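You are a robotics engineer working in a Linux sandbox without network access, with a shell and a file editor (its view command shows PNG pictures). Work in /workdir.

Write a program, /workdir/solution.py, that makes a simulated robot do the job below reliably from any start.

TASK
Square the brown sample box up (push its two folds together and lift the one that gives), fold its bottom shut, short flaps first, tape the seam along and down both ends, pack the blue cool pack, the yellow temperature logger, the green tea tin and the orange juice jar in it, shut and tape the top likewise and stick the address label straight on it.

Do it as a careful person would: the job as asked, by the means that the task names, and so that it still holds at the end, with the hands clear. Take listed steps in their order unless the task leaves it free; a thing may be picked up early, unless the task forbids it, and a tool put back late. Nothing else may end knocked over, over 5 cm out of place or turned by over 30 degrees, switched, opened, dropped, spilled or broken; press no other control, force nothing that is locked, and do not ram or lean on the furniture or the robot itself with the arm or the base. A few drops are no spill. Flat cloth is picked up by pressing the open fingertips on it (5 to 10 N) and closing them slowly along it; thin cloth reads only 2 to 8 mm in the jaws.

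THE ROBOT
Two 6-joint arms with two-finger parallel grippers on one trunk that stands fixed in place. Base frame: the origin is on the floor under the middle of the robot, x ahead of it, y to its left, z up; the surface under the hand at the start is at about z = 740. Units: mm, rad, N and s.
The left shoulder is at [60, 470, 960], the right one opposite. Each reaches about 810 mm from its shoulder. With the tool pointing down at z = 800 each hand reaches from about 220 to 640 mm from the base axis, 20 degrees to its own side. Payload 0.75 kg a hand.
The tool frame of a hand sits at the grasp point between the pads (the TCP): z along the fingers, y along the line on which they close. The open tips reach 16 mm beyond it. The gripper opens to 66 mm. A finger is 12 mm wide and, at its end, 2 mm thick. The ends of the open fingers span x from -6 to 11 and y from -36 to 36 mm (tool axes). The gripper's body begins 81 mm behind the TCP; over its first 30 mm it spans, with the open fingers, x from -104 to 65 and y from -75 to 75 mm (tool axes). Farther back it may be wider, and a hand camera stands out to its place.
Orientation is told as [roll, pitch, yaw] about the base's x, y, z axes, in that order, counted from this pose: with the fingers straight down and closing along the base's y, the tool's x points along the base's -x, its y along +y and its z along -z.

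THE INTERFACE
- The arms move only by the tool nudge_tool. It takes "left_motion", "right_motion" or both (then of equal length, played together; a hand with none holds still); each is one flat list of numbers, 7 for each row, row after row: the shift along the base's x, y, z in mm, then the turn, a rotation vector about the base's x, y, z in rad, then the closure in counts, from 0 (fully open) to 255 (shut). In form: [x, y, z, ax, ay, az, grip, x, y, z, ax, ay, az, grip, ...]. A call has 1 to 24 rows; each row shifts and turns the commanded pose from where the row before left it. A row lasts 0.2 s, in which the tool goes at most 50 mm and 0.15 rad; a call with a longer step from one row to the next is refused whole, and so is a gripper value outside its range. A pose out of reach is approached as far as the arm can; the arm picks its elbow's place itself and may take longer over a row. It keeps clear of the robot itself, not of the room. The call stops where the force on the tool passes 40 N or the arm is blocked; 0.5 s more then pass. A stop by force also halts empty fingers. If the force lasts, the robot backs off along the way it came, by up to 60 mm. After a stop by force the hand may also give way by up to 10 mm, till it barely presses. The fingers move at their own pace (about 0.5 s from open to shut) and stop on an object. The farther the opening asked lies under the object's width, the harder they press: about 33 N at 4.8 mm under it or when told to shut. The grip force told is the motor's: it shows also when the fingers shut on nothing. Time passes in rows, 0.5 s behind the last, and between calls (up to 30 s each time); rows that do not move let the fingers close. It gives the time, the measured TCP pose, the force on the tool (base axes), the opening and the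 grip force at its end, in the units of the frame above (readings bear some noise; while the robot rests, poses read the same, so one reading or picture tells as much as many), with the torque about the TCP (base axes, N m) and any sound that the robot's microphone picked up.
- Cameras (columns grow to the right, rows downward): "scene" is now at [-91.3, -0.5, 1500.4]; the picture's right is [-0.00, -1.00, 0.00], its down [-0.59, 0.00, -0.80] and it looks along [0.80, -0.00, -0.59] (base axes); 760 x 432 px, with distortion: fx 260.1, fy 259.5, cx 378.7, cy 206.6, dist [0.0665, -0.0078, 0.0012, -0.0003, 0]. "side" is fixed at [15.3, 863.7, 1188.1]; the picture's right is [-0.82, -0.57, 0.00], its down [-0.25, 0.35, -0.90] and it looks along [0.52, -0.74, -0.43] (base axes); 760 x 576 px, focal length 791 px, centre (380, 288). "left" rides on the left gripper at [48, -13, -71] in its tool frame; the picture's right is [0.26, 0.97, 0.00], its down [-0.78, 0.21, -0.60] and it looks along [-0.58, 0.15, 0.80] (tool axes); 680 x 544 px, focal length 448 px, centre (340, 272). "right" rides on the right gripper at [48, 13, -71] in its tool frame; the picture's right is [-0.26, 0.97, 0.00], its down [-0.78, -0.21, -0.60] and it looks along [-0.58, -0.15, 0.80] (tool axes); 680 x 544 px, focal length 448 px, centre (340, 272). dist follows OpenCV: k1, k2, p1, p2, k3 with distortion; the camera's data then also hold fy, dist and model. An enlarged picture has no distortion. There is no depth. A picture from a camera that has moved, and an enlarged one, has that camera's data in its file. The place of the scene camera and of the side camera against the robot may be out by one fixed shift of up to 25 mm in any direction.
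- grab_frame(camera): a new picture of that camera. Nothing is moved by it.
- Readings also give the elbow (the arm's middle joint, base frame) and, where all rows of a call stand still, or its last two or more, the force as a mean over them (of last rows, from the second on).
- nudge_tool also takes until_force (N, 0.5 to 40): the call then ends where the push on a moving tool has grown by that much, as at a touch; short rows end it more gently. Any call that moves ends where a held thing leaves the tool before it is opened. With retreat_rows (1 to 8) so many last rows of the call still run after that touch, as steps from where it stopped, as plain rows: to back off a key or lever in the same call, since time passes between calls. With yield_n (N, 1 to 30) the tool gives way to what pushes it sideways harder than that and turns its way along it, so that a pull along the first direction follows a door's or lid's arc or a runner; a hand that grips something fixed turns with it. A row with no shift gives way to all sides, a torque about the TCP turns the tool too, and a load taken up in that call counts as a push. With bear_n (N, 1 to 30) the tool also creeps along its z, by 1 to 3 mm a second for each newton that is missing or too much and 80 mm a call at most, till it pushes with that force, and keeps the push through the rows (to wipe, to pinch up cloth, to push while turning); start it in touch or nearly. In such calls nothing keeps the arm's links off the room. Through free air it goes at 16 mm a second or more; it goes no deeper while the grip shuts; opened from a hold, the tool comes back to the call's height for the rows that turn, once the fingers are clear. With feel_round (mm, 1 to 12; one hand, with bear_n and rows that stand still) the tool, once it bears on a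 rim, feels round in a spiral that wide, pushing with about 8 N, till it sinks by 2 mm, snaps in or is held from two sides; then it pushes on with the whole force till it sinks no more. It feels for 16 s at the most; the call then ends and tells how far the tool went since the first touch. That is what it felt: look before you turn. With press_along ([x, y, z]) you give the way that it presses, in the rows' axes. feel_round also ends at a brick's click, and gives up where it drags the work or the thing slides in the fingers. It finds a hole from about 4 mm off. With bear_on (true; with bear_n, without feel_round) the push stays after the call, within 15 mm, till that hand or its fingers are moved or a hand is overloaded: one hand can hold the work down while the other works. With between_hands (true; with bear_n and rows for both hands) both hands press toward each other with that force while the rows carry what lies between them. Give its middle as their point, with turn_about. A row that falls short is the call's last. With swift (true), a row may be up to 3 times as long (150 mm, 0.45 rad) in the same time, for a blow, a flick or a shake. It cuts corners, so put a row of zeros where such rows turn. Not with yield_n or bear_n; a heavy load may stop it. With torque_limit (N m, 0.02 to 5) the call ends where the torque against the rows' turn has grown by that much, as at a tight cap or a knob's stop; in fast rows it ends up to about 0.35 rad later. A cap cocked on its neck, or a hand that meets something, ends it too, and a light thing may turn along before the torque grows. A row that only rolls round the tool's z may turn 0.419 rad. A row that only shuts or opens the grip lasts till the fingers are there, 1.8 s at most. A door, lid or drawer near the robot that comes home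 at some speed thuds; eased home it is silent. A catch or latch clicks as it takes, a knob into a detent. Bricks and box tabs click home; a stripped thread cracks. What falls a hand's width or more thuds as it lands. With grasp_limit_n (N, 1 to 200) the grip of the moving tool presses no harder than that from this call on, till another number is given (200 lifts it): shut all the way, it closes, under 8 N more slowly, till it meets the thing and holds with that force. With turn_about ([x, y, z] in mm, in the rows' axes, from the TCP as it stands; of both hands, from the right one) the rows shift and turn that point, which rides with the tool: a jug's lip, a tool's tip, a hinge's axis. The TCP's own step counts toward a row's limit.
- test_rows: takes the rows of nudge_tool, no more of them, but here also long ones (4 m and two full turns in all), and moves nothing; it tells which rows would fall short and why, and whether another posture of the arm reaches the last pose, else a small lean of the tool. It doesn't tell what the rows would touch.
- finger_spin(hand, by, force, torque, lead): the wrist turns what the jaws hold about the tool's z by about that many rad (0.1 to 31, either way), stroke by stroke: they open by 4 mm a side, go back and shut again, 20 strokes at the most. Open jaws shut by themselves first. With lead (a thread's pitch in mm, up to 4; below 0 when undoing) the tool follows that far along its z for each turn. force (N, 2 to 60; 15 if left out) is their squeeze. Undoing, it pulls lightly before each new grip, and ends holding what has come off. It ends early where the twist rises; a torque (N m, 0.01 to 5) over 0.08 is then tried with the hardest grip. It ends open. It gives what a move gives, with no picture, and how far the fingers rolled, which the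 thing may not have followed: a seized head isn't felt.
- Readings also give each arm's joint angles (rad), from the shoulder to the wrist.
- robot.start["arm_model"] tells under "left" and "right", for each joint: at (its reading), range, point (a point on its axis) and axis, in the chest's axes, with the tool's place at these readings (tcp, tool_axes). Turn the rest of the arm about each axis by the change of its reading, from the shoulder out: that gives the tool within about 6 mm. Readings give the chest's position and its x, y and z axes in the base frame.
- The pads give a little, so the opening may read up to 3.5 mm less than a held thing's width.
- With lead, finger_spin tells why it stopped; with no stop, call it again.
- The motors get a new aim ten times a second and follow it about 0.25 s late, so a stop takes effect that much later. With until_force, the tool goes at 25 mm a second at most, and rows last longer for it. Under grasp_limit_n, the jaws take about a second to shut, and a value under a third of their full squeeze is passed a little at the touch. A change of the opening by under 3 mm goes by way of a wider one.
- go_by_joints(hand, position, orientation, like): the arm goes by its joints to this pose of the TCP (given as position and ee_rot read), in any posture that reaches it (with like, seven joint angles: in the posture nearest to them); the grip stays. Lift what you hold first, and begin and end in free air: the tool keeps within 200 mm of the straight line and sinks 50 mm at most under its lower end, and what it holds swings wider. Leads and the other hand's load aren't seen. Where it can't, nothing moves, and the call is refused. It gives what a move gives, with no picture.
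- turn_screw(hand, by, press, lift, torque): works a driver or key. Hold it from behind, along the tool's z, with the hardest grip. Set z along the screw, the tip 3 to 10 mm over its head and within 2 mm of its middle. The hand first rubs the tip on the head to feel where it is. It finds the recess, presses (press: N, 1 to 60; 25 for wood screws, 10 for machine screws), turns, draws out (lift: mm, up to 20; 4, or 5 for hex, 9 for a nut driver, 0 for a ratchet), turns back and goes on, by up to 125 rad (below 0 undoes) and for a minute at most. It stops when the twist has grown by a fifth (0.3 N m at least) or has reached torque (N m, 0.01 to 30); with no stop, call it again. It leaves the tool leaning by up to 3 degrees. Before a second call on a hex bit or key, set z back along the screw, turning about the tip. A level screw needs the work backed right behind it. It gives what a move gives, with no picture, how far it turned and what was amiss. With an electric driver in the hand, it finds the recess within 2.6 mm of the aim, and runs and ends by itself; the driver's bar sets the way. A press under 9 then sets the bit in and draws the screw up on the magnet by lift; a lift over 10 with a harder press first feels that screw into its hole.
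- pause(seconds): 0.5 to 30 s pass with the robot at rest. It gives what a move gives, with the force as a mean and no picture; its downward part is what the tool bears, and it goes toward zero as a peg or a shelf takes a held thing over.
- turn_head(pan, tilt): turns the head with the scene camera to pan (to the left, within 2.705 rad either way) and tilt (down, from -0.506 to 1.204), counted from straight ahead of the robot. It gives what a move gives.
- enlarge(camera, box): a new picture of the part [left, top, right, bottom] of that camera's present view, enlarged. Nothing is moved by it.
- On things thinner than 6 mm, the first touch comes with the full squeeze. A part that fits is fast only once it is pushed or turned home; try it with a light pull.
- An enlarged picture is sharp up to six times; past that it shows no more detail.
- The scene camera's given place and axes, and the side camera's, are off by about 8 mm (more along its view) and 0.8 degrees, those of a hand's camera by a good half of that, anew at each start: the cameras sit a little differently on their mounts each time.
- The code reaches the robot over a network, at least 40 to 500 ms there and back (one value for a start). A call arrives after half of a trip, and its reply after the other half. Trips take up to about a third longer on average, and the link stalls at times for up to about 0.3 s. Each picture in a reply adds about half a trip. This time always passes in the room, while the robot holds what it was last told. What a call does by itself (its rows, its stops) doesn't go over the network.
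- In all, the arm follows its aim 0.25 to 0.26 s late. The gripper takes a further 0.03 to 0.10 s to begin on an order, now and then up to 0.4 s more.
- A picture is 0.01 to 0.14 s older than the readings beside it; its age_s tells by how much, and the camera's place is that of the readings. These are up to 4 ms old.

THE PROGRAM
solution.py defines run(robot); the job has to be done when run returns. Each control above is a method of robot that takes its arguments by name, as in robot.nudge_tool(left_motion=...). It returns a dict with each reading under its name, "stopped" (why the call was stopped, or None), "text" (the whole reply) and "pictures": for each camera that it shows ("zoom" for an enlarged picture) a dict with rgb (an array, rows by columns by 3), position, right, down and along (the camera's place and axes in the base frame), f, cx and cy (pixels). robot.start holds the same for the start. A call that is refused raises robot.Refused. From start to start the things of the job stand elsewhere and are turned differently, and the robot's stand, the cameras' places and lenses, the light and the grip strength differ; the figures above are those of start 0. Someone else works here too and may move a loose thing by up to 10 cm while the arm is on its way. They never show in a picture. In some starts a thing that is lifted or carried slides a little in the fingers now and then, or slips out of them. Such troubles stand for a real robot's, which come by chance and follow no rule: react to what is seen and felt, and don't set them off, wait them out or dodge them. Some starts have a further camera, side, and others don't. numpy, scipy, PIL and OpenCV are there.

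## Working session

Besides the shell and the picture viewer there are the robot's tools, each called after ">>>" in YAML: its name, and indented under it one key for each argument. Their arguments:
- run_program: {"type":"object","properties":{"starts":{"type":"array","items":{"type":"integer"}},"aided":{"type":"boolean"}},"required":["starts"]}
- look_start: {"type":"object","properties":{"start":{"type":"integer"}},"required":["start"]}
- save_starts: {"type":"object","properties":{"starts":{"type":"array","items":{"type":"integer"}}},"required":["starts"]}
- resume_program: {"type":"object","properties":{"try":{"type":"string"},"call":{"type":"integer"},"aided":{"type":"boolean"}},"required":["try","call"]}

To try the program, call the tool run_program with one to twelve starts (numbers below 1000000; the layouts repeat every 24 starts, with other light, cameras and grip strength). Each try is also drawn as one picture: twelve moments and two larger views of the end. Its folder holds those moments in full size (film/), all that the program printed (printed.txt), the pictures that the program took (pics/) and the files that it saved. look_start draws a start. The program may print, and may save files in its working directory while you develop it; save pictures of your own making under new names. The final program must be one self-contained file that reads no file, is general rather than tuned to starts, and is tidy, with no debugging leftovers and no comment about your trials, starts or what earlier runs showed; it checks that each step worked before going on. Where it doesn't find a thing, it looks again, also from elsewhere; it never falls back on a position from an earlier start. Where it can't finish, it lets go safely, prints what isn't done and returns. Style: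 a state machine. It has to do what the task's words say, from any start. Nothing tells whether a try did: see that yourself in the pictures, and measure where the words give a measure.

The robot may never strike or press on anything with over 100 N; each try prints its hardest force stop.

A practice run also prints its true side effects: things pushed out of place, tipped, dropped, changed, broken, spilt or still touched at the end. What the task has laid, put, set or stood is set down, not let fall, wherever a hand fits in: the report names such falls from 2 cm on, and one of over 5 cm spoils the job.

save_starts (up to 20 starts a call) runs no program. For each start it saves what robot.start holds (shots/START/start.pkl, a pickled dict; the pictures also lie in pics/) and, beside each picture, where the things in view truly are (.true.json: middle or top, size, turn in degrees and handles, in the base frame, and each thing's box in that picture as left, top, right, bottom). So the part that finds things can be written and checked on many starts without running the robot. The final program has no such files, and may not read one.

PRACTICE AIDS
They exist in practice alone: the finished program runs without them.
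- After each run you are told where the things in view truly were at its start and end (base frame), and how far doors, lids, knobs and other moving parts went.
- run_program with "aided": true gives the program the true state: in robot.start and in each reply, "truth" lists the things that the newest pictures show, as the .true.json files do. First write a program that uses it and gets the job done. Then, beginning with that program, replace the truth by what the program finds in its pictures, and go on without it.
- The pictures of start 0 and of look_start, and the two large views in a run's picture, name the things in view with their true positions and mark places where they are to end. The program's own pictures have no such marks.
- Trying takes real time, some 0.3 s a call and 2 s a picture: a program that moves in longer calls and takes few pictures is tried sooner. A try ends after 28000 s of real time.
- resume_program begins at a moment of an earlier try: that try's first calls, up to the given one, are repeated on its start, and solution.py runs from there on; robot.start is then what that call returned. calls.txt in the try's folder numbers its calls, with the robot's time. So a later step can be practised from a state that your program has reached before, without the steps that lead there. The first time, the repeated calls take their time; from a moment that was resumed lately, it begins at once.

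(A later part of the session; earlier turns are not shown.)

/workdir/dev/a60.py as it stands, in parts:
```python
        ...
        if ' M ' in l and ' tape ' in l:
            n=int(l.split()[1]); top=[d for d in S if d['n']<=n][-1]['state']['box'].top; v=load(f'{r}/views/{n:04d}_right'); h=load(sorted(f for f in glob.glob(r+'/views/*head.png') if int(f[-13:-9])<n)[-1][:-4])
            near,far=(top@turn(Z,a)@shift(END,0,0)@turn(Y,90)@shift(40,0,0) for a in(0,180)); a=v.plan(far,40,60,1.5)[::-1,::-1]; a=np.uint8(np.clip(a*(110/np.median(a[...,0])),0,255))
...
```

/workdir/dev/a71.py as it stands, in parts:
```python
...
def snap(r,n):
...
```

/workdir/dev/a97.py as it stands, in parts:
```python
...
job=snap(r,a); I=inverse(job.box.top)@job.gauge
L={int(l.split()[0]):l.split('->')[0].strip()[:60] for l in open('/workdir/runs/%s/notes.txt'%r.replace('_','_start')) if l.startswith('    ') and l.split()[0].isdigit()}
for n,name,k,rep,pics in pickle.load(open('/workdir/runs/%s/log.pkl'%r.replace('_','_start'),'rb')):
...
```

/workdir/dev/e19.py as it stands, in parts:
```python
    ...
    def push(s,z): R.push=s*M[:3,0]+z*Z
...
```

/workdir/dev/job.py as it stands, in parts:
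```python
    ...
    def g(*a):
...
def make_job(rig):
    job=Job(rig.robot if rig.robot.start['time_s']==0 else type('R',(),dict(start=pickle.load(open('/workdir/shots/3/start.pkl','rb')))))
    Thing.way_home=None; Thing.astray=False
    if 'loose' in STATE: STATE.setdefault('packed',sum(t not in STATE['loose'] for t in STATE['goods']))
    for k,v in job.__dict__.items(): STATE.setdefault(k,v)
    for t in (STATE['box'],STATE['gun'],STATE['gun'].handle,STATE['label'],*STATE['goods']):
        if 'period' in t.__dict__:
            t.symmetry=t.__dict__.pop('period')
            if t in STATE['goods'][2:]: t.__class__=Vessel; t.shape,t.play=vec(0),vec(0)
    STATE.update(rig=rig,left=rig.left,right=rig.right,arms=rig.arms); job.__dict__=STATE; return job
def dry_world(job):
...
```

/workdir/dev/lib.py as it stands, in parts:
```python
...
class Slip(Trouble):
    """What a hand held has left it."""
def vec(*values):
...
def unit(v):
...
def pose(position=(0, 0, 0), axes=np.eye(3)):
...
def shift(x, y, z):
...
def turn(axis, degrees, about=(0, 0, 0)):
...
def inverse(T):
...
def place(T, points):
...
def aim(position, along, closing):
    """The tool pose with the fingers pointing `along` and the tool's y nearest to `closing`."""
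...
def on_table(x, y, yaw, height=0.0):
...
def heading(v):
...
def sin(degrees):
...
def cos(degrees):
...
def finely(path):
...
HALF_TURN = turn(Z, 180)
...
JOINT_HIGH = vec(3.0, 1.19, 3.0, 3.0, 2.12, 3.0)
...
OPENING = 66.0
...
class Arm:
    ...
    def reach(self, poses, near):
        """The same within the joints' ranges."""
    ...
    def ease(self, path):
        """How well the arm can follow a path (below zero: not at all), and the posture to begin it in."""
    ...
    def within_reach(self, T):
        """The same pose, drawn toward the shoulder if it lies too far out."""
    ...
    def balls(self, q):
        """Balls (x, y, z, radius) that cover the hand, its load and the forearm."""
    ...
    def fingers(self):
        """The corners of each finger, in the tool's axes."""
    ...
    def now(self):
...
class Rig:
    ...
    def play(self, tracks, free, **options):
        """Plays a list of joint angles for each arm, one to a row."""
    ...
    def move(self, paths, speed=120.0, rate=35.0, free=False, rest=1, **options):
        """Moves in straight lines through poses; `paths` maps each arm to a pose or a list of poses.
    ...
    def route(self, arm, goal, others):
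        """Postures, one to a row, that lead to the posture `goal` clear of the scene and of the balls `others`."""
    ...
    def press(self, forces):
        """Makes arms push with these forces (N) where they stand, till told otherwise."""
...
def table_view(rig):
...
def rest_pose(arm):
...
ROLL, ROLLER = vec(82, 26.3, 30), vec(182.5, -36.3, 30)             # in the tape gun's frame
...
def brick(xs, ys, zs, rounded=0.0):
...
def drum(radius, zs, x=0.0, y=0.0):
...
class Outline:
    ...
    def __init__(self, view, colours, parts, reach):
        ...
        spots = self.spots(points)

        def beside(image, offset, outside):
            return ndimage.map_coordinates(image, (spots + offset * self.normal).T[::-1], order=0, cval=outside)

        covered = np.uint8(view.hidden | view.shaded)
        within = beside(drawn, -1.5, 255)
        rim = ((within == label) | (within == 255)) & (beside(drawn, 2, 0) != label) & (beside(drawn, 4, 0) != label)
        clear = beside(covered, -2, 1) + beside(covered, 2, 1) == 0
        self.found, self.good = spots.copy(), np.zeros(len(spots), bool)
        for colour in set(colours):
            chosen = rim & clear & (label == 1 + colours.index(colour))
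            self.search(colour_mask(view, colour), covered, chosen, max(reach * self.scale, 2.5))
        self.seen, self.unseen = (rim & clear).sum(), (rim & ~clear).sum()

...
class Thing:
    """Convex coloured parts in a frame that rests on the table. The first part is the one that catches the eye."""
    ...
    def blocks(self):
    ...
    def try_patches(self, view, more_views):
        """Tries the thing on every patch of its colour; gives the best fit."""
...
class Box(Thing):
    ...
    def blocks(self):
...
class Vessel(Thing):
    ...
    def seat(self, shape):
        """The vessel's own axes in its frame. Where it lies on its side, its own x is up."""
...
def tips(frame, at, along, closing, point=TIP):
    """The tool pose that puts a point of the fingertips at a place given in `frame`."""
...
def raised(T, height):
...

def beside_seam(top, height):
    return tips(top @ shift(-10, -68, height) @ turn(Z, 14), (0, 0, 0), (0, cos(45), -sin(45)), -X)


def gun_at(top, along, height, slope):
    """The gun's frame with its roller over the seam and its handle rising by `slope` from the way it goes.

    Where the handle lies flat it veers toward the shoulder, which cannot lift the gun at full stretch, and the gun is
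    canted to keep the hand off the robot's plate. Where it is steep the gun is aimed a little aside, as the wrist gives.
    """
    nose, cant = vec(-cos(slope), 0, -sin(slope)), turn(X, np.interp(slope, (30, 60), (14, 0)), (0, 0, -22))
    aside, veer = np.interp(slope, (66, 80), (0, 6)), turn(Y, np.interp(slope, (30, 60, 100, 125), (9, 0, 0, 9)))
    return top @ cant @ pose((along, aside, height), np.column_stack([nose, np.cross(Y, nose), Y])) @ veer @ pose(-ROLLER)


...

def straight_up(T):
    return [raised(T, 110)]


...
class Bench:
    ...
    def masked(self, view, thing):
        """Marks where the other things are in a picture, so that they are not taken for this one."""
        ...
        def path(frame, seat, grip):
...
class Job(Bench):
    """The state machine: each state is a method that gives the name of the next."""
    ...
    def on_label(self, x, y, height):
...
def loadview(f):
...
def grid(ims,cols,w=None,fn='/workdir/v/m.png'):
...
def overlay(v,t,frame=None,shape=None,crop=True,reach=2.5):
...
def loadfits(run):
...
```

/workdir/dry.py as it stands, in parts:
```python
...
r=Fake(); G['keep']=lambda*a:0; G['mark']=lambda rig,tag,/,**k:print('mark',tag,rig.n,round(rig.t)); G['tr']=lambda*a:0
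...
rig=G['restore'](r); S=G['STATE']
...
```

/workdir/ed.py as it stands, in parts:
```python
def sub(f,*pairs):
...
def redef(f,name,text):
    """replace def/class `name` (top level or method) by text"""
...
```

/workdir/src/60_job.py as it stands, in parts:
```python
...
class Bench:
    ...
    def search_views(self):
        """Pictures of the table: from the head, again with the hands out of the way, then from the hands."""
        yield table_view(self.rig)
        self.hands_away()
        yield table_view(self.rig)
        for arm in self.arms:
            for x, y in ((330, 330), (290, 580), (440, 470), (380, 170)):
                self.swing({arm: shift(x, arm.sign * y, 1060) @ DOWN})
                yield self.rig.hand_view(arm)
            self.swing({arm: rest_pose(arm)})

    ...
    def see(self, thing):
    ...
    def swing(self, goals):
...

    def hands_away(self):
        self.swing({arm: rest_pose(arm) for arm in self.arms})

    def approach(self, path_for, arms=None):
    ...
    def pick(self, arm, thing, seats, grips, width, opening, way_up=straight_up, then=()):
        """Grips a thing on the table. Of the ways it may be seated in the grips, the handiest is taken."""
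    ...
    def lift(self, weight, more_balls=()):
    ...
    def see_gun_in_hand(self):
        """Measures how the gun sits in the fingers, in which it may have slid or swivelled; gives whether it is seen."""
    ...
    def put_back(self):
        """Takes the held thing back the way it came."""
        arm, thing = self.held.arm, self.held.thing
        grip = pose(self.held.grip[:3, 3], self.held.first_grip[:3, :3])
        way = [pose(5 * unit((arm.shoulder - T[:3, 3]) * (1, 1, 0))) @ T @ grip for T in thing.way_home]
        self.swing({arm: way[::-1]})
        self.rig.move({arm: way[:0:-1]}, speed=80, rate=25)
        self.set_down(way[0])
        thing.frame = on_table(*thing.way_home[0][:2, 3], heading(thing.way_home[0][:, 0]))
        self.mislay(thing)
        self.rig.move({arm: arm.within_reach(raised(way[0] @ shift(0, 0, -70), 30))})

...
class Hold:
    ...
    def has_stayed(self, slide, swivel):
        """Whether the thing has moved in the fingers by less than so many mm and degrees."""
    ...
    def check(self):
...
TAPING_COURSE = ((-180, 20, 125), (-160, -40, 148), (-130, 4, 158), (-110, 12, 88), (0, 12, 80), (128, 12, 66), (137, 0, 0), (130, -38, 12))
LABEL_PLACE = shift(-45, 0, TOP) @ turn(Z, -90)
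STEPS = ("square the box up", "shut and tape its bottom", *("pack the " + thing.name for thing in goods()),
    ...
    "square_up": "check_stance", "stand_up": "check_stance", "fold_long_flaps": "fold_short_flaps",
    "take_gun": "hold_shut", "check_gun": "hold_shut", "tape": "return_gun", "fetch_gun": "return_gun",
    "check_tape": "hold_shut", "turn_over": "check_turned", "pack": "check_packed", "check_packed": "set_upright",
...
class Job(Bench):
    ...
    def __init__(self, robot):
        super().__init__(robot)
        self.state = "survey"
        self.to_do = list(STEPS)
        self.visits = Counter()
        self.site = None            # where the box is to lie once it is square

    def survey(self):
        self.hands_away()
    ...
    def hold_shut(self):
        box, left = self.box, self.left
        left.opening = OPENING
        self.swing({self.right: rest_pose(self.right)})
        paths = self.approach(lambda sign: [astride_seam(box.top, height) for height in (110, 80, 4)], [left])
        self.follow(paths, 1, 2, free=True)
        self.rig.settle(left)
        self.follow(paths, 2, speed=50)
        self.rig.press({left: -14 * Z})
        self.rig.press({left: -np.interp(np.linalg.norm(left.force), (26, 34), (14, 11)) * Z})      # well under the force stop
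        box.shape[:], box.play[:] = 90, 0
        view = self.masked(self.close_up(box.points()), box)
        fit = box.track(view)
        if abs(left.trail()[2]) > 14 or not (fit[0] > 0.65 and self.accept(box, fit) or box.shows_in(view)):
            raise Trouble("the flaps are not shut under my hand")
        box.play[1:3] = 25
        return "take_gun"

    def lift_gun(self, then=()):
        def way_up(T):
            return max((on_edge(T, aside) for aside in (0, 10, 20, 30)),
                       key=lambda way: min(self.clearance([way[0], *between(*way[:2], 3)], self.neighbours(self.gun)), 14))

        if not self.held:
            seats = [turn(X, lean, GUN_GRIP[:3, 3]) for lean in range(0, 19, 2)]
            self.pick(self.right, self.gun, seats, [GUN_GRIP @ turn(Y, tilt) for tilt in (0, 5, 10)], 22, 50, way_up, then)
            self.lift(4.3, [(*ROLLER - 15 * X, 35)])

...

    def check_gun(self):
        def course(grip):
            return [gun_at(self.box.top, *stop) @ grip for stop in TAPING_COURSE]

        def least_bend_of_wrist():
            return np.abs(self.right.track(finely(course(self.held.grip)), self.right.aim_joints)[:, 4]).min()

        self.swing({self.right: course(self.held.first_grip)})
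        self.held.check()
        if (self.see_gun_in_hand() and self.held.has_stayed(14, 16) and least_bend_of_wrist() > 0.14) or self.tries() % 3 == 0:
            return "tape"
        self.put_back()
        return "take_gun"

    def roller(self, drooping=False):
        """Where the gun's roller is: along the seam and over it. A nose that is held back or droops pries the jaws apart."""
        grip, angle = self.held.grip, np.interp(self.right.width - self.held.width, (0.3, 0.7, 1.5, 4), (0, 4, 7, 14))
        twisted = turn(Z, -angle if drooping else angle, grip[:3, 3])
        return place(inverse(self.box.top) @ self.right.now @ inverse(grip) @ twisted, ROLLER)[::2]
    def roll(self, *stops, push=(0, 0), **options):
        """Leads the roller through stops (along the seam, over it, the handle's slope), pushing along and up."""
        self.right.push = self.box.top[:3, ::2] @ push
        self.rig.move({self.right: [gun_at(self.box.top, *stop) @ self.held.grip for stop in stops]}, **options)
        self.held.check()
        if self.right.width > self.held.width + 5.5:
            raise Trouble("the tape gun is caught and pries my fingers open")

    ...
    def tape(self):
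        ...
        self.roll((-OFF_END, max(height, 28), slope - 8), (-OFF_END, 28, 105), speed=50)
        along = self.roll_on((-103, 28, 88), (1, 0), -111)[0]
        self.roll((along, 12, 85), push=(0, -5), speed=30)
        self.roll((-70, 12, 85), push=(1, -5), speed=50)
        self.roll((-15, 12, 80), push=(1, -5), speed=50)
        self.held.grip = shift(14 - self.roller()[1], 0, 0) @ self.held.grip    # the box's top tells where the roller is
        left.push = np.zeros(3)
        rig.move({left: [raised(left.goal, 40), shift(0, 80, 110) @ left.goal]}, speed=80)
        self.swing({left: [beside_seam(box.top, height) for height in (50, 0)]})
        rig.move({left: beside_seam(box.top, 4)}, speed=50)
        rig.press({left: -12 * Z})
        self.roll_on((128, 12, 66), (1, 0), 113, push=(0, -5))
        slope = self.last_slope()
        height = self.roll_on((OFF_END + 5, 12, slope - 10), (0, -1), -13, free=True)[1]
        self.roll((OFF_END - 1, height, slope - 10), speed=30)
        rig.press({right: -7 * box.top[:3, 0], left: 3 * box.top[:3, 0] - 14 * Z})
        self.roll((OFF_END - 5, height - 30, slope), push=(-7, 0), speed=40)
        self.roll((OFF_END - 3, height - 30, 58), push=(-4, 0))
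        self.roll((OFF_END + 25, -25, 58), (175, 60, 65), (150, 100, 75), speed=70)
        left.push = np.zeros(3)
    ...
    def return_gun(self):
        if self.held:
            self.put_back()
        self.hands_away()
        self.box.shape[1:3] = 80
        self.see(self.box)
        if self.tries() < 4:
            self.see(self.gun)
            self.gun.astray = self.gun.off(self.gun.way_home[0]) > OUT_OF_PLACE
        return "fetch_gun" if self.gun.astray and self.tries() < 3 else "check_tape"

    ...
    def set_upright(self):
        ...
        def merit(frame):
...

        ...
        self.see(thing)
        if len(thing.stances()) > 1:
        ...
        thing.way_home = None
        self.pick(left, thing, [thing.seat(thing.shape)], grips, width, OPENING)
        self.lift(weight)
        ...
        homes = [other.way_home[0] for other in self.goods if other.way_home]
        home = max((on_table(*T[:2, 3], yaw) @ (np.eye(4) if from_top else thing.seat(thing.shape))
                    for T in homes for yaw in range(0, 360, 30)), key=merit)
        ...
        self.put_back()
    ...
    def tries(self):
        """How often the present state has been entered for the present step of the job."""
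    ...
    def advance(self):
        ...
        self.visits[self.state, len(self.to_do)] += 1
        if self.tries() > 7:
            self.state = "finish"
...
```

View /workdir/v/m.png

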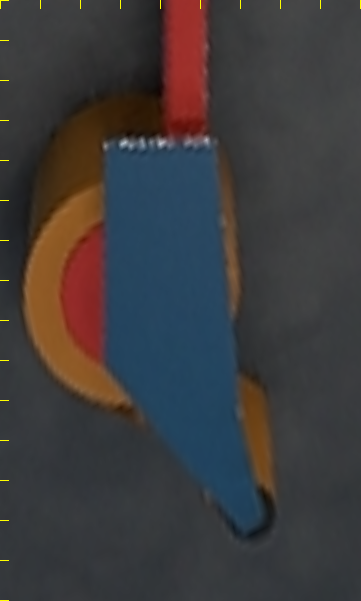

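```bash
cd /workdir && cp -r src src_073 && python3 - <<'E'
from ed import *
redef(50,'TapeGun','''
class Tippable(Thing):
    """A thing that may land on another side when it falls. Its shape: one if it has, else zero."""

    def __init__(self, *description):
        super().__init__(*description)
        self.shape, self.play = vec(0), vec(0)

    def parts(self, shape):
        return [place(self.tipped, part) for part in self.solids] if shape[0] else self.solids

    def stances(self):
        return [vec(0), vec(1)] if self.astray else [self.shape]


class TapeGun(Tippable):
    """The gun as it lies on its side plate; its frame is under the place where it is gripped, x toward its nose."""

    glimpse = 0.15
    tipped = turn(X, 180, 30 * Z)

    def __init__(self):
        handle = "red", brick((-108, 16), (-10.6, 10.6), (15, 45), 6)
        super().__init__("tape gun", 360, ("red", drum(37, (54, 56), *ROLL[:2])), ("red", drum(37, (4, 6), *ROLL[:2])),
                         ("orange", drum(54, (5, 55), *ROLL[:2])), handle)
        self.colours.append(None)       # the plate mirrors what is round it
        self.handle = Thing("handle", 360, handle)

    def parts(self, shape):
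        plate = vec((9, 41, 0), (9, -15, 0), (140, -27, 0), (117, 41, 0))
        return super().parts(shape) + [place(self.tipped, plate)] * int(shape[0])
''')
redef(50,'Vessel','''
class Vessel(Tippable):
    """A thing that stands upright. Tipped, it has its top toward its frame's x and its own x up."""

    glimpse = 0.3

    @property
    def period(self):
        return 360 if self.shape[0] else self.symmetry

    @property
    def tipped(self):
        width, _, height = np.ptp(np.vstack(self.solids), axis=0)
        return shift(-height / 2, 0, width / 2 + 1) @ turn(Y, 90) @ HALF_TURN
''')
sub(50,'''        clear = beside(covered, -2, 1) + beside(covered, 2, 1) == 0
''','''        rim &= np.array([colour is not None for colour in colours])[label.astype(int) - 1]
        clear = beside(covered, -2, 1) + beside(covered, 2, 1) == 0
''','for colour in set(colours):','for colour in set(colours) - {None}:')
sub(55,'def gun_at(top, along, height, slope):','def gun_at(top, along, height, slope, lean=0.0):',
'(9, 0, 0, 9)))','(9, lean, lean, 9)))',
'''Where it is steep the gun is aimed a little aside, as the wrist gives.
''','''Where it is steep the gun is aimed a little aside, as the wrist gives,
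    and may be made to lean.
''',
'''def beside_seam(top, height):
    return tips(top @ shift(-10, -68, height) @ turn(Z, 14), (0, 0, 0), (0, cos(45), -sin(45)), -X)''',
'''def beside_seam(top, along, aside):
    return tips(top @ shift(along, -aside, 4) @ turn(Z, 14), (0, 0, 0), (0, cos(45), -sin(45)), -X)''',
'''def straight_up(T):''','''def tail_grip(swivel):
    """A grip on the end of the gun's handle, from the side of its plate before the gun has swivelled in the fingers."""
    return aim((-85, 0, 30), (sin(swivel), 0, cos(swivel)), -Y)


def straight_up(T):''')
sub(60,'''        for arm in self.arms:
            for x, y in ((330, 330)''','''        for arm in self.idle_arms():
            for x, y in ((330, 330)''',
'''    def hands_away(self):
        self.swing({arm: rest_pose(arm) for arm in self.arms})
''','''    def idle_arms(self):
        return [arm for arm in self.arms if not arm.push.any()]

    def hands_away(self):
        self.swing({arm: rest_pose(arm) for arm in self.idle_arms()})

    def press_next(self, T, force):
        """Lifts the left fingertips off the box and presses them on another place of it."""
        self.left.push = np.zeros(3)
        self.rig.move({self.left: [raised(self.left.goal, 25), raised(T, 21), T]}, speed=70)
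        self.rig.press({self.left: -force * Z})
''',
'''        way = [pose(5 * unit((arm.shoulder - T[:3, 3]) * (1, 1, 0))) @ T @ grip for T in thing.way_home]
''','''        self.lower_home([pose(5 * unit((arm.shoulder - T[:3, 3]) * (1, 1, 0))) @ T @ grip for T in thing.way_home])

    def lower_home(self, way):
        """Sets the held thing down in its place, from which this way of the hand leads up."""
        arm, thing = self.held.arm, self.held.thing
''',
'''        self.site = None            # where the box is to lie once it is square
''','''        self.site = None            # where the box is to lie once it is square
        self.lean = 0               # how far the gun leans on the seam, so that the wrist stays bent
''',
'''        left.opening = OPENING
        self.swing({self.right: rest_pose(self.right)})
''','''        left.opening = OPENING
        if self.gun.astray and not self.held:
            self.find_gun()
        self.swing({self.right: rest_pose(self.right)})
''',
'''    def lift_gun(self, then=()):''','''    def find_gun(self):
        """If the gun lies upside down, it is lifted by its tail till it hangs, turned round and laid down over its nose."""
        gun, right = self.gun, self.right
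        self.see(gun)
        if gun.shape[0]:
            self.pick(right, gun, [gun.tipped], [tail_grip(0)], 22, 50, lambda T: [right.within_reach(raised(T, 380))])
            self.held.grip = tail_grip(70)
            self.lift(GUN_WEIGHT, [GUN_NOSE])
            home = on_table(*gun.way_home[0][:2, 3], heading(gun.way_home[0][:, 0]))
            way = [home @ turn(Y, dip, 195 * X) @ tail_grip(180 - 1.55 * dip) for dip in range(0, 71, 14)]
            gun.shape = vec(0)
            self.lower_home(way + [right.within_reach(raised(way[-1], 100))])
            self.hands_away()
            self.see(gun)

    def lift_gun(self, then=()):''',
'self.lift(4.3, [(*ROLLER - 15 * X, 35)])','self.lift(GUN_WEIGHT, [GUN_NOSE])',
'''LABEL_PLACE = shift''','''GUN_WEIGHT, GUN_NOSE = 4.3, (*ROLLER - 15 * X, 35)
LABEL_PLACE = shift''',
'[gun_at(self.box.top, *stop) @ self.held.grip for stop in stops]','[gun_at(self.box.top, *stop, self.lean) @ self.held.grip for stop in stops]',
'''        self.swing({left: [beside_seam(box.top, height) for height in (50, 0)]})
        rig.move({left: beside_seam(box.top, 4)}, speed=50)
        rig.press({left: -12 * Z})
''','''        beside = beside_seam(box.top, -10, 68)
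        self.swing({left: [raised(beside, 46), beside]})
        rig.move({left: beside}, speed=50)
        rig.press({left: -12 * Z})
        self.roll((95, 12, 66), push=(0, -5), speed=40)
        self.press_next(beside_seam(box.top, -45, 30), 12)      # lest the push on the near wall turn the box
''',
'''            self.see(self.gun)
            self.gun.astray =''','''            self.find_gun()
            self.gun.astray =''',
'[thing.seat(thing.shape)], grips','[thing.tipped], grips',
'if from_top else thing.seat(thing.shape))','if from_top else thing.tipped)')
redef(60,'check_gun','''
    def check_gun(self):
        def course(grip, lean=0):
            return [gun_at(self.box.top, *stop, lean) @ grip for stop in TAPING_COURSE]

        def keeps_wrist_bent(lean):
            track = self.right.track(finely(course(self.held.grip, lean)), self.right.aim_joints)
            return np.abs(track[:, 4]).min() > 0.2 and np.abs(track[:, 3]).max() < JOINT_HIGH[3]

        self.swing({self.right: course(self.held.first_grip)})
        self.held.check()
        sits_well = self.see_gun_in_hand() and self.held.has_stayed(14, 16 if self.tries() % 3 == 1 else 22)
        self.lean = next(filter(keeps_wrist_bent, range(0, 18, 2)), 18)
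        if sits_well and self.lean < 14 or self.tries() % 3 == 0:
            return "tape"
        self.put_back()
        return "take_gun"
''')
sub(60,'if self.tries() > 7:','if self.tries() > (15 if self.state in ("take_gun", "check_gun") else 7):')
E
grep -n "astray" src/60_job.py; cat dev/x1.py | head -40; cat dev/tail.py | sed -n 1,80p
```

```text
195:        if thing.way_home is None or not thing.astray and thing.off(thing.way_home[0]) > OUT_OF_PLACE:
285:        thing.astray = True
542:        if self.gun.astray and not self.held:
694:            self.gun.astray = self.gun.off(self.gun.way_home[0]) > OUT_OF_PLACE
695:        return "fetch_gun" if self.gun.astray and self.tries() < 3 else "check_tape"
900:        if self.gun.astray and not (self.attempt(self.glance, self.gun) and self.gun.off(self.gun.way_home[0]) < OUT_OF_PLACE):
def start_hook(job):
    rig=job.rig; H=job.right.now@inverse(job.held.grip)@shift(0,0,LABEL_HEIGHT); c=place(H,(-5,-15,-28))
    look(rig,c,90); rig.hand_view(job.left); rig.hand_view(job.right)
    print(H.round(2).tolist(),job.right.now.round(2).tolist(),job.left.now[:3,3])
    for e in ((60,-100,200),(130,30,170),(0,0,230)):
        try: job.look_from(job.left,place(H,[e]),c); print(rig.n,TRUTH['address label'])
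        except Trouble as t: print(t)
    job.state='done'
# ---- development only
import pickle, os, time, traceback
np.set_printoptions(precision=1, suppress=True, linewidth=200)
LOG=[]; TRUTH={}; DRY=False
NOTE=open('notes.txt','w',buffering=1)
def note(*a): print(*a,file=NOTE)
_call=Rig.call
def _logged(self,name,**k):
    try: r=_call(self,name,**k)
    except Trouble as e: note('  !',self.n,'refused',name,str(k)[:420] if name!='nudge_tool' else '',e); raise
    self.n=getattr(self,'n',0)+1; self.t=r.get('time_s',getattr(self,'t',0))
    if r['pictures']: TRUTH.clear()
    TRUTH.update({t['name'].replace('brown sample box ',''):t for t in r.get('truth',[])})
    LOG.append((self.n,name,k,{a:b for a,b in r.items() if a!='pictures'},{c:{a:b for a,b in p.items() if a!='rgb'} for c,p in r['pictures'].items()}))
    extra=[l for l in r['text'].split('\n') if not l.startswith(('left_','right_','time','chest','head','right joints','left joints','taken','stops so far')) and 'cx and cy' not in l]
    if extra: note('  !',self.n,str(extra[-1:] if r['stopped'] else extra)[:260])
    return r
Rig.call=_logged
def keep(view,tag):
    os.makedirs('views',exist_ok=True); d=dict(view.__dict__); cv2.imwrite(f'views/{tag}.png',d.pop('rgb')[...,::-1]); d.pop('masks'); d.pop('shaded'); d['hid']=np.packbits(d.pop('hidden')); d['truth']=dict(TRUTH); d['state']=STATE.get('state'); pickle.dump(d,open(f'views/{tag}.pkl','wb'))
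_hv,_hd=Rig.hand_view,Rig.head_view
def _armstate(s): return {a.side:dict(now=a.now,joints=a.joints,width=a.width,mount=a.mount) for a in s.arms}
def _a(s,arm,*a,**k): v=_hv(s,arm,*a,**k); v.arms=_armstate(s); keep(v,f'{s.n:04d}_{arm.side}'); return v
def _b(s,*a,**k): v=_hd(s,*a,**k); v.arms=_armstate(s); keep(v,f'{s.n:04d}_head'); return v
Rig.hand_view,Rig.head_view=_a,_b
def side(rig,at,r=230,tag='side'):
    w=View(rig.sidepic); px=w.project([np.add(at,d) for d in np.r_[np.eye(3),-np.eye(3)]*r]); c=px.mean(0); h=np.ptp(px,axis=0).max()/2*vec(1.15,.87); h=np.minimum(h,(380,288)); c=np.clip(c,h,vec(760,576)-h)
    v=View(rig.call('enlarge',camera='side',box=[int(x) for x in (*(c-h),*(c+h))])['pictures']['zoom']); keep(v,f'{rig.n:04d}_{tag}'); return v
def look(rig,at,r=230): return rig.head_view([np.add(at,d) for d in np.r_[np.eye(3),-np.eye(3)]*r])
def tr(tag=''):
    s=' '.join(f"{''.join(w[0] for w in n.split())}={t['now']:.0f}" for n,t in sorted(TRUTH.items()) if 'now' in t)
    for n in ('brown sample box','red tape gun'):
        if n in TRUTH: t=TRUTH[n]; s+=f" | {n[-3:]} {[int(x) for x in t['centre']]} yaw {t['yaw']:.0f} tilt {t['tilt']}"
    print('  truth',tag,s)
def show(rig,arm,tag=''):
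    e=step(arm.goal,arm.now); print(rig.n,tag,arm.side[0],arm.now[:3,3],'err',e[:3],np.degrees(e[3:]),'F',arm.force,'w',arm.width)
import copy, glob
SNAPS=[]; STATE={}
_play=Rig.play
def _snap(rig):
    SNAPS.append(dict(n=rig.n,key=(rig.t,rig.left.told[0,3],rig.right.told[0,3]),rig={k:copy.copy(v) if k=='obstacles' else [] if k=='heard' else v for k,v in rig.__dict__.items() if k not in('robot','left','right','arms')},
        arms=copy.deepcopy([a.__dict__ for a in rig.arms]),state=copy.deepcopy({k:v for k,v in STATE.items() if k not in('rig','left','right','arms')},{id(a):a.side for a in rig.arms})))
def _p(rig,*a,**k):
    try: return _play(rig,*a,**k)
    finally: _snap(rig)
Rig.play=_p
def mark(rig,tag,/,**state):
    STATE.update(state); STATE['tag']=tag; rig.call('pause',seconds=0.5); _snap(rig); print('MARK',tag,'call',rig.n,'t',rig.t)
class _P(pickle.Pickler):
    def persistent_id(s,o): return o.__name__ if isinstance(o,type) and globals().get(o.__name__) is o and o.__module__==__name__ else None
class _U(pickle.Unpickler):
    def persistent_load(s,n): return globals()[n]
def snaps(f): return _U(open(f,'rb')).load()
def apply_snap(rig,d):
    rig.__dict__.update(d['rig'])
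    for a,x in zip(rig.arms,d['arms']): a.__dict__.update(x)
    STATE.update(d['state'])
    if STATE.get('held'): STATE['held'].arm=getattr(rig,STATE['held'].arm)
def restore(robot):
    s=robot.start
    if s['time_s']==0:
        rig=Rig(robot); rig.n=0; rig.t=0; rig.sidepic=s['pictures'].get('side'); TRUTH.update({t['name'].replace('brown sample box ',''):t for t in s.get('truth',[])}); return rig
    rig=Rig(type('R',(),dict(start=pickle.load(open('/workdir/shots/3/start.pkl','rb'))))); rig.robot=robot
    off=lambda k:np.abs(np.array(k,float)-[s['time_s'],s['left_position'][0],s['right_position'][0]])@[10,1,1]
    for f in glob.glob('/workdir/cache/*_*_*.pkl'):
        if off(os.path.basename(f)[:-4].split('_'))<4: d=pickle.load(open(f,'rb')); d['state']['tag']=d['tag']; apply_snap(rig,d); return rig
    for f in sorted(glob.glob('/workdir/runs/*/snaps.pkl'),reverse=True):
        d=min(snaps(f) or [dict(key=(0,0,0))],key=lambda d:off(d['key']))
        if off(d['key'])<4: apply_snap(rig,d); return rig
    raise RuntimeError('no snapshot')
def run(robot):
    rig=restore(robot); t=time.time()
    try: main(rig,STATE,STATE.get('tag'))
    except Exception as e: print('EXC',repr(e)[:110],[(f.name,f.lineno) for f in traceback.extract_tb(e.__traceback__)[1:]])
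    finally:
        pickle.dump(LOG,open('log.pkl','wb')); _P(open('snaps.pkl','wb')).dump(SNAPS); print('real %.0f cpu %.0f'%(time.time()-t,time.process_time()))
```

```bash
cd /workdir && python3 - <<'E'
from ed import *
sub(60,'''            left.push = np.zeros(3)
            rig.move({left: [raised(left.goal, 25), self.on_label(x, y, 25), self.on_label(x, y, 4)]}, speed=70)
            rig.press({left: -7 * Z})
''','''            self.press_next(self.on_label(x, y, 4), 7)
''')
sub('dev/job.py',"    STATE.update(rig=rig,left","    if not len(STATE['gun'].shape): g=STATE['gun']; g.shape,g.play=vec(0),vec(0); g.colours.append(None)\n    STATE.update(rig=rig,left")
E
./b dev/job.py && cat > dev/a99.py <<'E'
import sys; sys.path.insert(0,'/workdir/dev')
from a71 import *
job=snap('073_140',461); g=TapeGun(); g.frame=job.gun.frame; g.astray=True; ims=[]
for f in ('0463_head','0466_head','0477_right','0481_right'):
    v=job.masked(loadview('/workdir/runs/073_start140/views/%s.png'%f),job.gun)
    for s in (0,1): g.shape=vec(s); r=g.try_patches(v,()); print(f,s,'%.2f'%r[0],r[1] is not None and (r[1][:2,3],heading(r[1][:,0])))
    if r[1] is not None: ims.append(overlay(v,g,r[1],r[2]))
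for r_,f in (('140','0430_head'),('135','0168_head'),('135','0152_right')):
    v=loadview('/workdir/runs/073_start%s/views/%s.png'%(r_,f))
    for s in (0,1): g.shape=vec(s); r=g.try_patches(v,()); print(f,s,'%.2f'%r[0])
grid(ims,4,380)
E
python3 dev/a99.py; ./dry.py 20 073:449 2>&1 | tail -5
```

```text
0463_head 0 0.34 (array([ 437.2, -331.2]), np.float64(-44.21956981112801))
0463_head 1 0.81 (array([ 452.8, -308.4]), np.float64(-27.12278711900338))
0466_head 0 0.34 (array([ 437.4, -331.4]), np.float64(-44.161615027076394))
0466_head 1 0.82 (array([ 452.9, -308.4]), np.float64(-27.110544815385726))
0477_right 0 0.07 (array([ 318. , -204.9]), np.float64(-55.291453665033))
0477_right 1 0.12 (array([ 322.8, -243.7]), np.float64(2.543429761692363))
0481_right 0 0.31 (array([ 576.8, -427.4]), np.float64(119.72002921603826))
0481_right 1 0.35 (array([ 430.2, -345.1]), np.float64(1.649198720061708))
0430_head 0 0.90
0430_head 1 0.86
0168_head 0 0.57
0168_head 1 0.33
0152_right 0 0.39
0152_right 1 0.27
Traceback (most recent call last):
  File "/workdir/./dry.py", line 39, in <module>
    if ':' in tag: d=[d for d in G['snaps'](glob.glob('/workdir/runs/%s_start%d/snaps.pkl'%(tag.split(':')[0],st))[0]) if d['n']<=int(tag.split(':')[1])][-1]; print('snapshot at call',d['n'])
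                                            ~~~~~~~~~~~~~~~~~~~~~~~~~~~~~~~~~~~~~~~~~~~~~~~~~~~~~~~~~~~~~~~~~~~~~~^^^
IndexError: list index out of range
```

View /workdir/v/m.png

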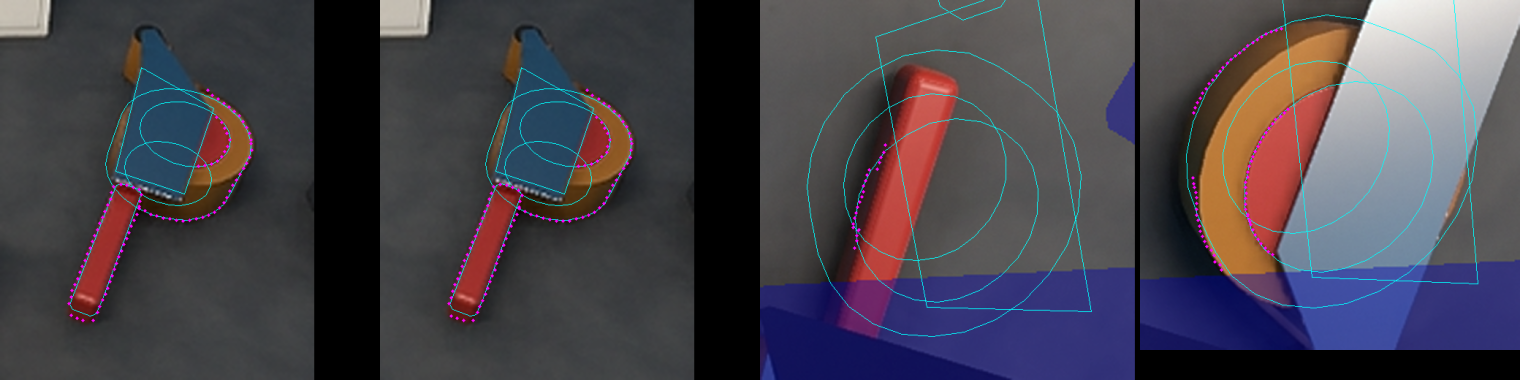

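```bash
cd /workdir && python3 - <<'E'
from ed import *
sub(50,'''        plate = vec((9, 41, 0), (9, -15, 0), (140, -27, 0), (117, 41, 0))
        return super().parts(shape) + [place(self.tipped, plate)] * int(shape[0])
''','''        if not shape[0]:
            return self.solids
        plate, bare_hub = vec((9, 41, 0), (9, -15, 0), (140, -27, 0), (117, 41, 0)), np.maximum(self.solids[1], 41 * Y)
        return [place(self.tipped, part) for part in (bare_hub, bare_hub, *self.solids[2:], plate)]
''')
E
./b dev/job.py && cat > dev/a99.py <<'E'
import sys; sys.path.insert(0,'/workdir/dev')
from a71 import *
g=TapeGun(); g.astray=True
def both(v):
    o=[]
    for s in (0,1): g.shape=vec(s); o.append('%.2f'%g.try_patches(v,())[0])
    return o
print('flipped',both(loadview('/workdir/runs/073_start140/views/0463_head.png')))
for d in sorted(glob.glob('/workdir/runs/073_start*')):
    f=[f for f in loadfits(d.split('/')[-1].replace('_start','_')) if f['name']=='tape gun'][0]
    n=[int(l.split()[4]) for l in open(d+'/notes.txt') if l.startswith('== make_room')][0]
    fs=[x for x in sorted(glob.glob(d+'/views/*head.png')) if int(x.split('/')[-1][:4])<n]
    print(d[-3:],both(loadview(fs[-1])),end='; ')
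E
python3 dev/a99.py; ./dry.py 140 073:449 2>&1 | tail -5
```

```text
flipped ['0.37', '0.83']
128 ['0.85', '0.52']; 131 ['0.75', '0.55']; 132 ['0.78', '0.62']; 134 ['0.81', '0.53']; 135 ['0.73', '0.48']; 136 ['0.71', '0.54']; 137 ['0.80', '0.58']; 138 ['0.84', '0.58']; 139 ['0.80', '0.51']; 140 ['0.75', '0.56']; 142 ['0.76', '0.58']; 143 ['0.83', '0.56']; snapshot at call 449
449 [('check_gun', 1943)]
ended in check_gun top call 449
DRY FAIL AttributeError("'NoneType' object has no attribute 'first_grip'") [('main', 2469), ('advance', 2289), ('_z', 2391), ('attempt', 2272), ('g', 2385), ('check_gun', 1943)] 
```

```bash
cd /workdir && cat > dev/x1.py <<'E'
def start_hook(job):
    if DRY: job.gun.shape=vec(1); job.gun.frame=on_table(453,-308,-27)
STOP='take_label'
E
./b dev/job.py dev/x1.py; ./dry.py 140 073:450 2>&1 | tail -5
```

```text
snapshot at call 450
ROOM tape gun 19 147
ended in take_label top call 543
dry ok 543 calls 188 s
```

>>> resume_program:
  try: "073_start140"
  call: 450
  aided: true

```text
start 140: the program ran to its end; ended at 1190 s after 98 calls; force stops 0; side effects: none; picture: runs/074_start140/film.png
truly, at the start (base frame, mm): brown sample box middle [415.0, 20.0, 742.0], turned -90.0 degrees; blue cool pack middle [495.0, 310.0, 752.0], turned -104.0 degrees; brown sample box inside top [370.0, 20.0, 828.0], turned -90.0 degrees; yellow temperature logger middle [399.0, 330.0, 750.0], turned -90.0 degrees; green tea tin middle [407.0, 213.0, 760.0], turned 166.0 degrees; orange juice jar middle [250.0, 317.0, 770.0], turned -123.0 degrees; address label middle [410.0, -540.0, 815.0], turned -90.0 degrees; brown sample box back bottom flap middle [321.0, -150.0, 752.0], turned to 0.0 degrees (shut 90.0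, open 0.0); brown sample box back wall middle [415.0, -150.0, 752.0], turned to 178.0 degrees (shut 90.0, open 0.0); brown sample box right bottom flap middle [325.0, -185.0, 745.0], turned to -0.0 degrees (shut 90.0, open 0.0); brown sample box front bottom flap middle [321.0, 20.0, 742.0], turned to 0.0 degrees (shut 90.0, open 0.0); brown sample box right wall middle [415.0, -185.0, 745.0], turned to 2.0 degrees (shut 90.0, open 0.0); brown sample box left bottom flap middle [325.0, 55.0, 749.0], turned to 0.0 degrees (shut 90.0, open 0.0); brown sample box left wall middle [415.0, 55.0, 749.0], turned to 2.0 degrees (shut 90.0, open 0.0); brown sample box back top flap middle [509.0, -150.0, 752.0], turned to 0.0 degrees (shut 90.0, open 0.0); brown sample box right top flap middle [505.0, -185.0, 745.0], turned to -0.0 degrees (shut 90.0, open 0.0)
truly, at the end (base frame, mm): brown sample box middle [404.0, 39.0, 792.0], turned -34.0 degrees; blue cool pack middle [351.0, -38.0, 759.0], turned -34.0 degrees; brown sample box inside top [355.0, -33.0, 748.0], turned -34.0 degrees; yellow temperature logger middle [352.0, -44.0, 781.0], turned -38.0 degrees; green tea tin middle [387.0, 15.0, 763.0], turned -38.0 degrees; orange juice jar middle [319.0, -85.0, 774.0], turned -125.0 degrees; address label middle [410.0, -540.0, 815.0], turned -90.0 degrees; label feeder middle [436.0, -540.0, 777.0], turned -90.0 degrees; red tape gun middle [426.0, -384.0, 769.0], turned 5.0 degrees
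truly, parts that move: brown sample box back bottom flap turns from 90 (shut) to 0 (open) degrees: 0 at the start, 0 to 90.3 on the way, 90 at the end; brown sample box back wall turns from 90 (shut) to 0 (open) degrees: 178 at the start, 45.3 to 178 on the way, 90.2 at the end; brown sample box right bottom flap turns from 90 (shut) to 0 (open) degrees: -0 at the start, -0 to 158.5 on the way, 89.8 at the end; brown sample box front bottom flap turns from 90 (shut) to 0 (open) degrees: 0 at the start, 0 to 90.3 on the way, 90 at the end; brown sample box right wall turns from 90 (shut) to 0 (open) degrees: 2 at the start, 2 to 134.7 on the way, 89.8 at the end; brown sample box left bottom flap turns from 90 (shut) to 0 (open) degrees: 0 at the start, 0 to 158.7 on the way, 89.8 at the end; brown sample box left wall turns from 90 (shut) to 0 (open) degrees: 2 at the start, 2 to 134.7 on the way, 89.8 at the end; brown sample box back top flap turns from 90 (shut) to 0 (open) degrees: 0 at the start, -70.4 to 90.4 on the way, 90.1 at the end
ended in take_label top call 548
real 492 cpu 7
```

```bash
cd /workdir && cut -c1-150 runs/074_start140/notes.txt | grep -v "heard: rip" | head -60; ./tw 074_140 450 480 gun | sed 's/b[bt]f.*|//' | cut -c1-100
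```

```text
== hold_shut top call 450 t 963 cpu 2
  451 see tape gun q 0.42 LOST [ 377.  -403.2] 3.8 [0.] true off [67.2 33.6 -2. ] [ 90.4 113.4  -8. ] tilt 176
  453 see tape gun q 0.89  [ 453.3 -308.5] -27.4 [1.] true off [  0.9 -34.5  -2. ] [ 1.5 -0.5 -8. ] tilt 176
  454 see tape gun q 0.89  [ 453.3 -308.5] -27.4 [1.] true off [  0.9 -34.5  -2. ] [ 1.5 -0.5 -8. ] tilt 176
  M 454 room tape gun box 19 others 147 ease 0.24
  456 see tape gun q 0.92  [ 454.2 -309.9] -28.0 [1.] true off [ -0.3 -33.3  -2. ] [ 0.1 -0.1 -8. ] tilt 176
  M 458 shows the gun 0.92 true off [ -0.3 -33.3  -2. ] [ 0.1 -0.1 -8. ] tilt 176
  473 see tape gun q 0.88  [ 383.1 -399.2] 4.0 [0.] true off [0.6 0.1 0. ] [ 0.9 -0.2  0. ] tilt 0
  477 see box q 0.86  [354.5 -39.6] 54.2 [90.  90.1 52.9 90.  90. ] br[86.5  0.  -0.5] ba[-87.2  -1.   -0.5] le[  0.  121.3  -0.5] bbf=90 btf=53 bw=90
    481 press l 14N off [-0.4 -1.7 -1.2] F [-4.6  7.  27.3]
    482 press l 13N off [-0.3 -1.7 -1.3] F [-2.6  2.1 29.1]
  M 483 trail [-0.3 -1.7 -1.3]
== take_gun top call 484 t 1036 cpu 4
  485 see tape gun q 0.88  [ 383.  -399.2] 4.1 [0.] no truth
  M 485 room tape gun box 143 others 6 ease 0.05
  489 see tape gun q 0.67  [ 384.2 -398.7] 3.6 [0.] true off [-0.6  0.   0. ] [-0.3 -1.1  0. ] tilt 0
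  M 491 shows the gun 0.35 true off [-0.6  0.   0. ] [-0.3 -1.1  0. ] tilt 0
== check_gun top call 495 t 1061 cpu 6
  497 held tape gun q 1.00 [ 0.  -0.6 -0.9  0.   7.9  0. ] w 21.8 true off [-0.5  0.2  2.2] [0.1 0.6 2.2] tilt 104
== tape top call 498 t 1069 cpu 6
    499 roll [-160  -40  148]  -> [-161.     7.3  -39.4] w 21.8 q4 -1.26
  M 499 trail [-0.5 -1.6  1.7]
    500 roll [-135.7  -40.   148. ]  -> [-141.9    5.6  -40.7] w 21.8 q4 -1.27
    501 press r 7N off [ 4.9 -2.   0.9] F [11.9 -5.2 -9.7]
    502 roll [-132.7    0.   158. ] (7, 0) -> [-133.6    7.1   -5.3] w 23.9 q4 -1.25
    503 roll [-132.7   23.3  158. ] (7, 0) -> [-133.6    6.7   19.3] w 23.9 q4 -1.22
    504 roll [-135.7   28.   105. ]  -> [-137.6    5.8   29.5] w 21.8 q4 -0.82
    505 roll [-103.   28.   88.]  -> [-100.6    4.3   28.8] w 21.8 q4 -0.61
    506 roll [-103.   12.   85.] (0, -5) -> [-103.     1.2   15.5] w 21.8 q4 -0.65
    507 roll [-70  12  85] (1, -5) -> [-67.    3.2  16. ] w 21.8 q4 -0.62
    508 roll [-15  12  80] (1, -5) -> [-8.7  3.6 15.7] w 21.8 q4 -0.60
    513 press l 12N off [-0.6 -1.9 -0.7] F [-3.3  3.8 21.5]
    514 roll [95 12 66] (0, -5) -> [91.2 -1.7 12.3] w 21.8 q4 -0.77
    516 press l 12N off [ 0.1 -3.6 -1.1] F [-1.2  2.  20.3]
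    517 roll [128.  12.  66.] (0, -5) -> [136.2   1.6   4.8] w 22.0 q4 -0.81
    519 roll [140.7  12.    7. ]  -> [137.8 -10.2  11.9] w 23.2 q4 -0.88
    520 roll [140.7   3.4   7. ]  -> [140.1  -5.    4.9] w 23.2 q4 -0.89
    521 roll [134.7   3.4   7. ]  -> [135.9  -6.2  -0.6] w 23.2 q4 -0.88
    522 press r 7N off [-0.   0.4 -3.8] F [-7.3 10.8 -6.9] l 14N off [-0.1 -4.5 -1.1] F [-4.5  5.5 26.6]
    523 roll [130.7 -26.6  17. ] (-7, 0) -> [126.3  -1.  -28.2] w 24.1 q4 -0.87
  ! 524 ['heard: snap, rip, snap']
    524 roll [132.7 -26.6  58. ] (-4, 0) -> [117.4   0.  -27.3] w 24.1 q4 -0.90
    525 roll [150 100  75]  -> [149.3   3.   97.8] w 22.6 q4 -0.63
== return_gun top call 527 t 1143 cpu 6
  539 see box q 0.96  [352.2 -35.1] 55.6 [90.  83.  82.6 90.  90. ] br[87.9 -1.5 -0.5] 
  540 see tape gun q 0.90  [ 378.8 -406.8] 4.5 [0.] true off [0.  0.4 0. ] [ 1.1 -0.3  0. ] tilt 0
== check_tape top call 541 t 1179 cpu 7
  M 542 strip [9 9 9 9 9 9 9 9 9 9 9 9]
  M 542 strip [8 8 9]
  543 see box q 0.92  [352.4 -35.3] 55.7 [90. 90. 90. 90. 90.] br[88.  -1.4 -0.5] 
  M 544 strip [9 9 9 9 9 9 9 9 9 9 9 9]
  M 544 strip [8 8 9]
  M 546 tape [6 7 8]
451 enlar 0  | gun [489, -343, 767] yaw -27 tilt 176 
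452 enlar 0  | gun [489, -343, 767] yaw -27 tilt 176 
453 enlar 0  | gun [489, -343, 767] yaw -27 tilt 176 
454 enlar 0  | gun [489, -343, 767] yaw -27 tilt 176 
455 nudge 970  gun [489, -343, 767] yaw -27 tilt 176 
456 grab_ 0  gun [489, -343, 767] yaw -27 tilt 176 
457 nudge 972  gun [489, -343, 767] yaw -27 tilt 176 
458 grab_ 0  gun [489, -343, 767] yaw -27 tilt 176 
459 nudge 975  gun [489, -343, 767] yaw -27 tilt 176 
460 nudge 977  gun [489, -343, 767] yaw -27 tilt 176 
461 nudge 980  gun [448, -325, 867] yaw -27 tilt 131 
462 nudge 984  gun [404, -305, 1012] yaw -26 tilt 107 
463 nudge 988  gun [536, -338, 1082] yaw 14 tilt 106 
464 nudge 992  gun [566, -370, 979] yaw 4 tilt 70 
465 nudge 996  gun [516, -369, 870] yaw 4 tilt 49 
466 nudge 1000  gun [448, -375, 797] yaw 4 tilt 12 
467 nudge 1003  gun [433, -376, 773] yaw 4 tilt 6 
468 nudge 1004  gun [431, -377, 769] yaw 4 tilt 0 
469 nudge 1006  gun [431, -377, 769] yaw 4 tilt 0 
470 nudge 1008  gun [431, -377, 769] yaw 4 tilt 0 
471 nudge 1012  gun [431, -377, 769] yaw 4 tilt 0 
472 nudge 1015  | gun [431, -377, 769] yaw 4 tilt 0 
473 enlar 0  | gun [431, -377, 769] yaw 4 tilt 0 
474 nudge 1017  | gun [431, -377, 769] yaw 4 tilt 0 
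475 nudge 1021  gun [431, -377, 769] yaw 4 tilt 0 
476 nudge 1025 bbf=90 btf=53 bw=90 fbf=90 ftf=53 lbf=90 ltf=88 lw=90 rtf=88 
477 enlar 0 bbf=90 btf=53 bw=90 fbf=90 ftf=53 lbf=90 ltf=88 lw=90 rtf=88 
478 nudge 1027 bbf=90 btf=53 bw=90 fbf=90 ftf=53 lbf=90 ltf=88 lw=90 rtf=88 
479 nudge 1028 bbf=90 btf=53 bw=90 fbf=90 ftf=53 lbf=90 ltf=88 lw=90 rtf=88 
480 nudge 1031 bbf=90 btf=76 bw=90 fbf=90 ftf=78 lbf=90 ltf=89 lw=90 rtf=89 
```

```bash
cd /workdir && cat > dev/x1.py <<'E'
MAXT=14; STOP='tape'; DROPS=[0.0,0.25,0.45,0.65,0.85,1.0]
def start_hook(job):
    cg=Job.check_gun
    def check_gun(s):
        if not DROPS: return cg(s)
        f=DROPS.pop(0); a=s.right; path=[gun_at(s.box.top,*x)@s.held.first_grip for x in TAPING_COURSE]
        s.rig.obstacles=s.signs+s.box.blocks(); q=a.reach(finely(path),a.ease(path)[1])[0]; t=s.rig.route(a,q,s.left.balls(s.left.aim_joints))
        s.rig.play({a:t[:max(1,int(f*len(t)))]},True); c=place(a.now@inverse(s.held.grip),(45,16,30)); a.opening=66
        try: s.rig.play({a:[a.aim_joints]*6},False)
        except Trouble: pass
        table_view(s.rig); g=TRUTH.get('red tape gun',{}); print('drop',f,s.rig.n,c,'->',g.get('centre'),g.get('yaw'),g.get('tilt')); s.visits.clear()
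        raise Slip('test')
    Job.check_gun=check_gun
E
./b dev/job.py dev/x1.py
```

```text
(no output)
```

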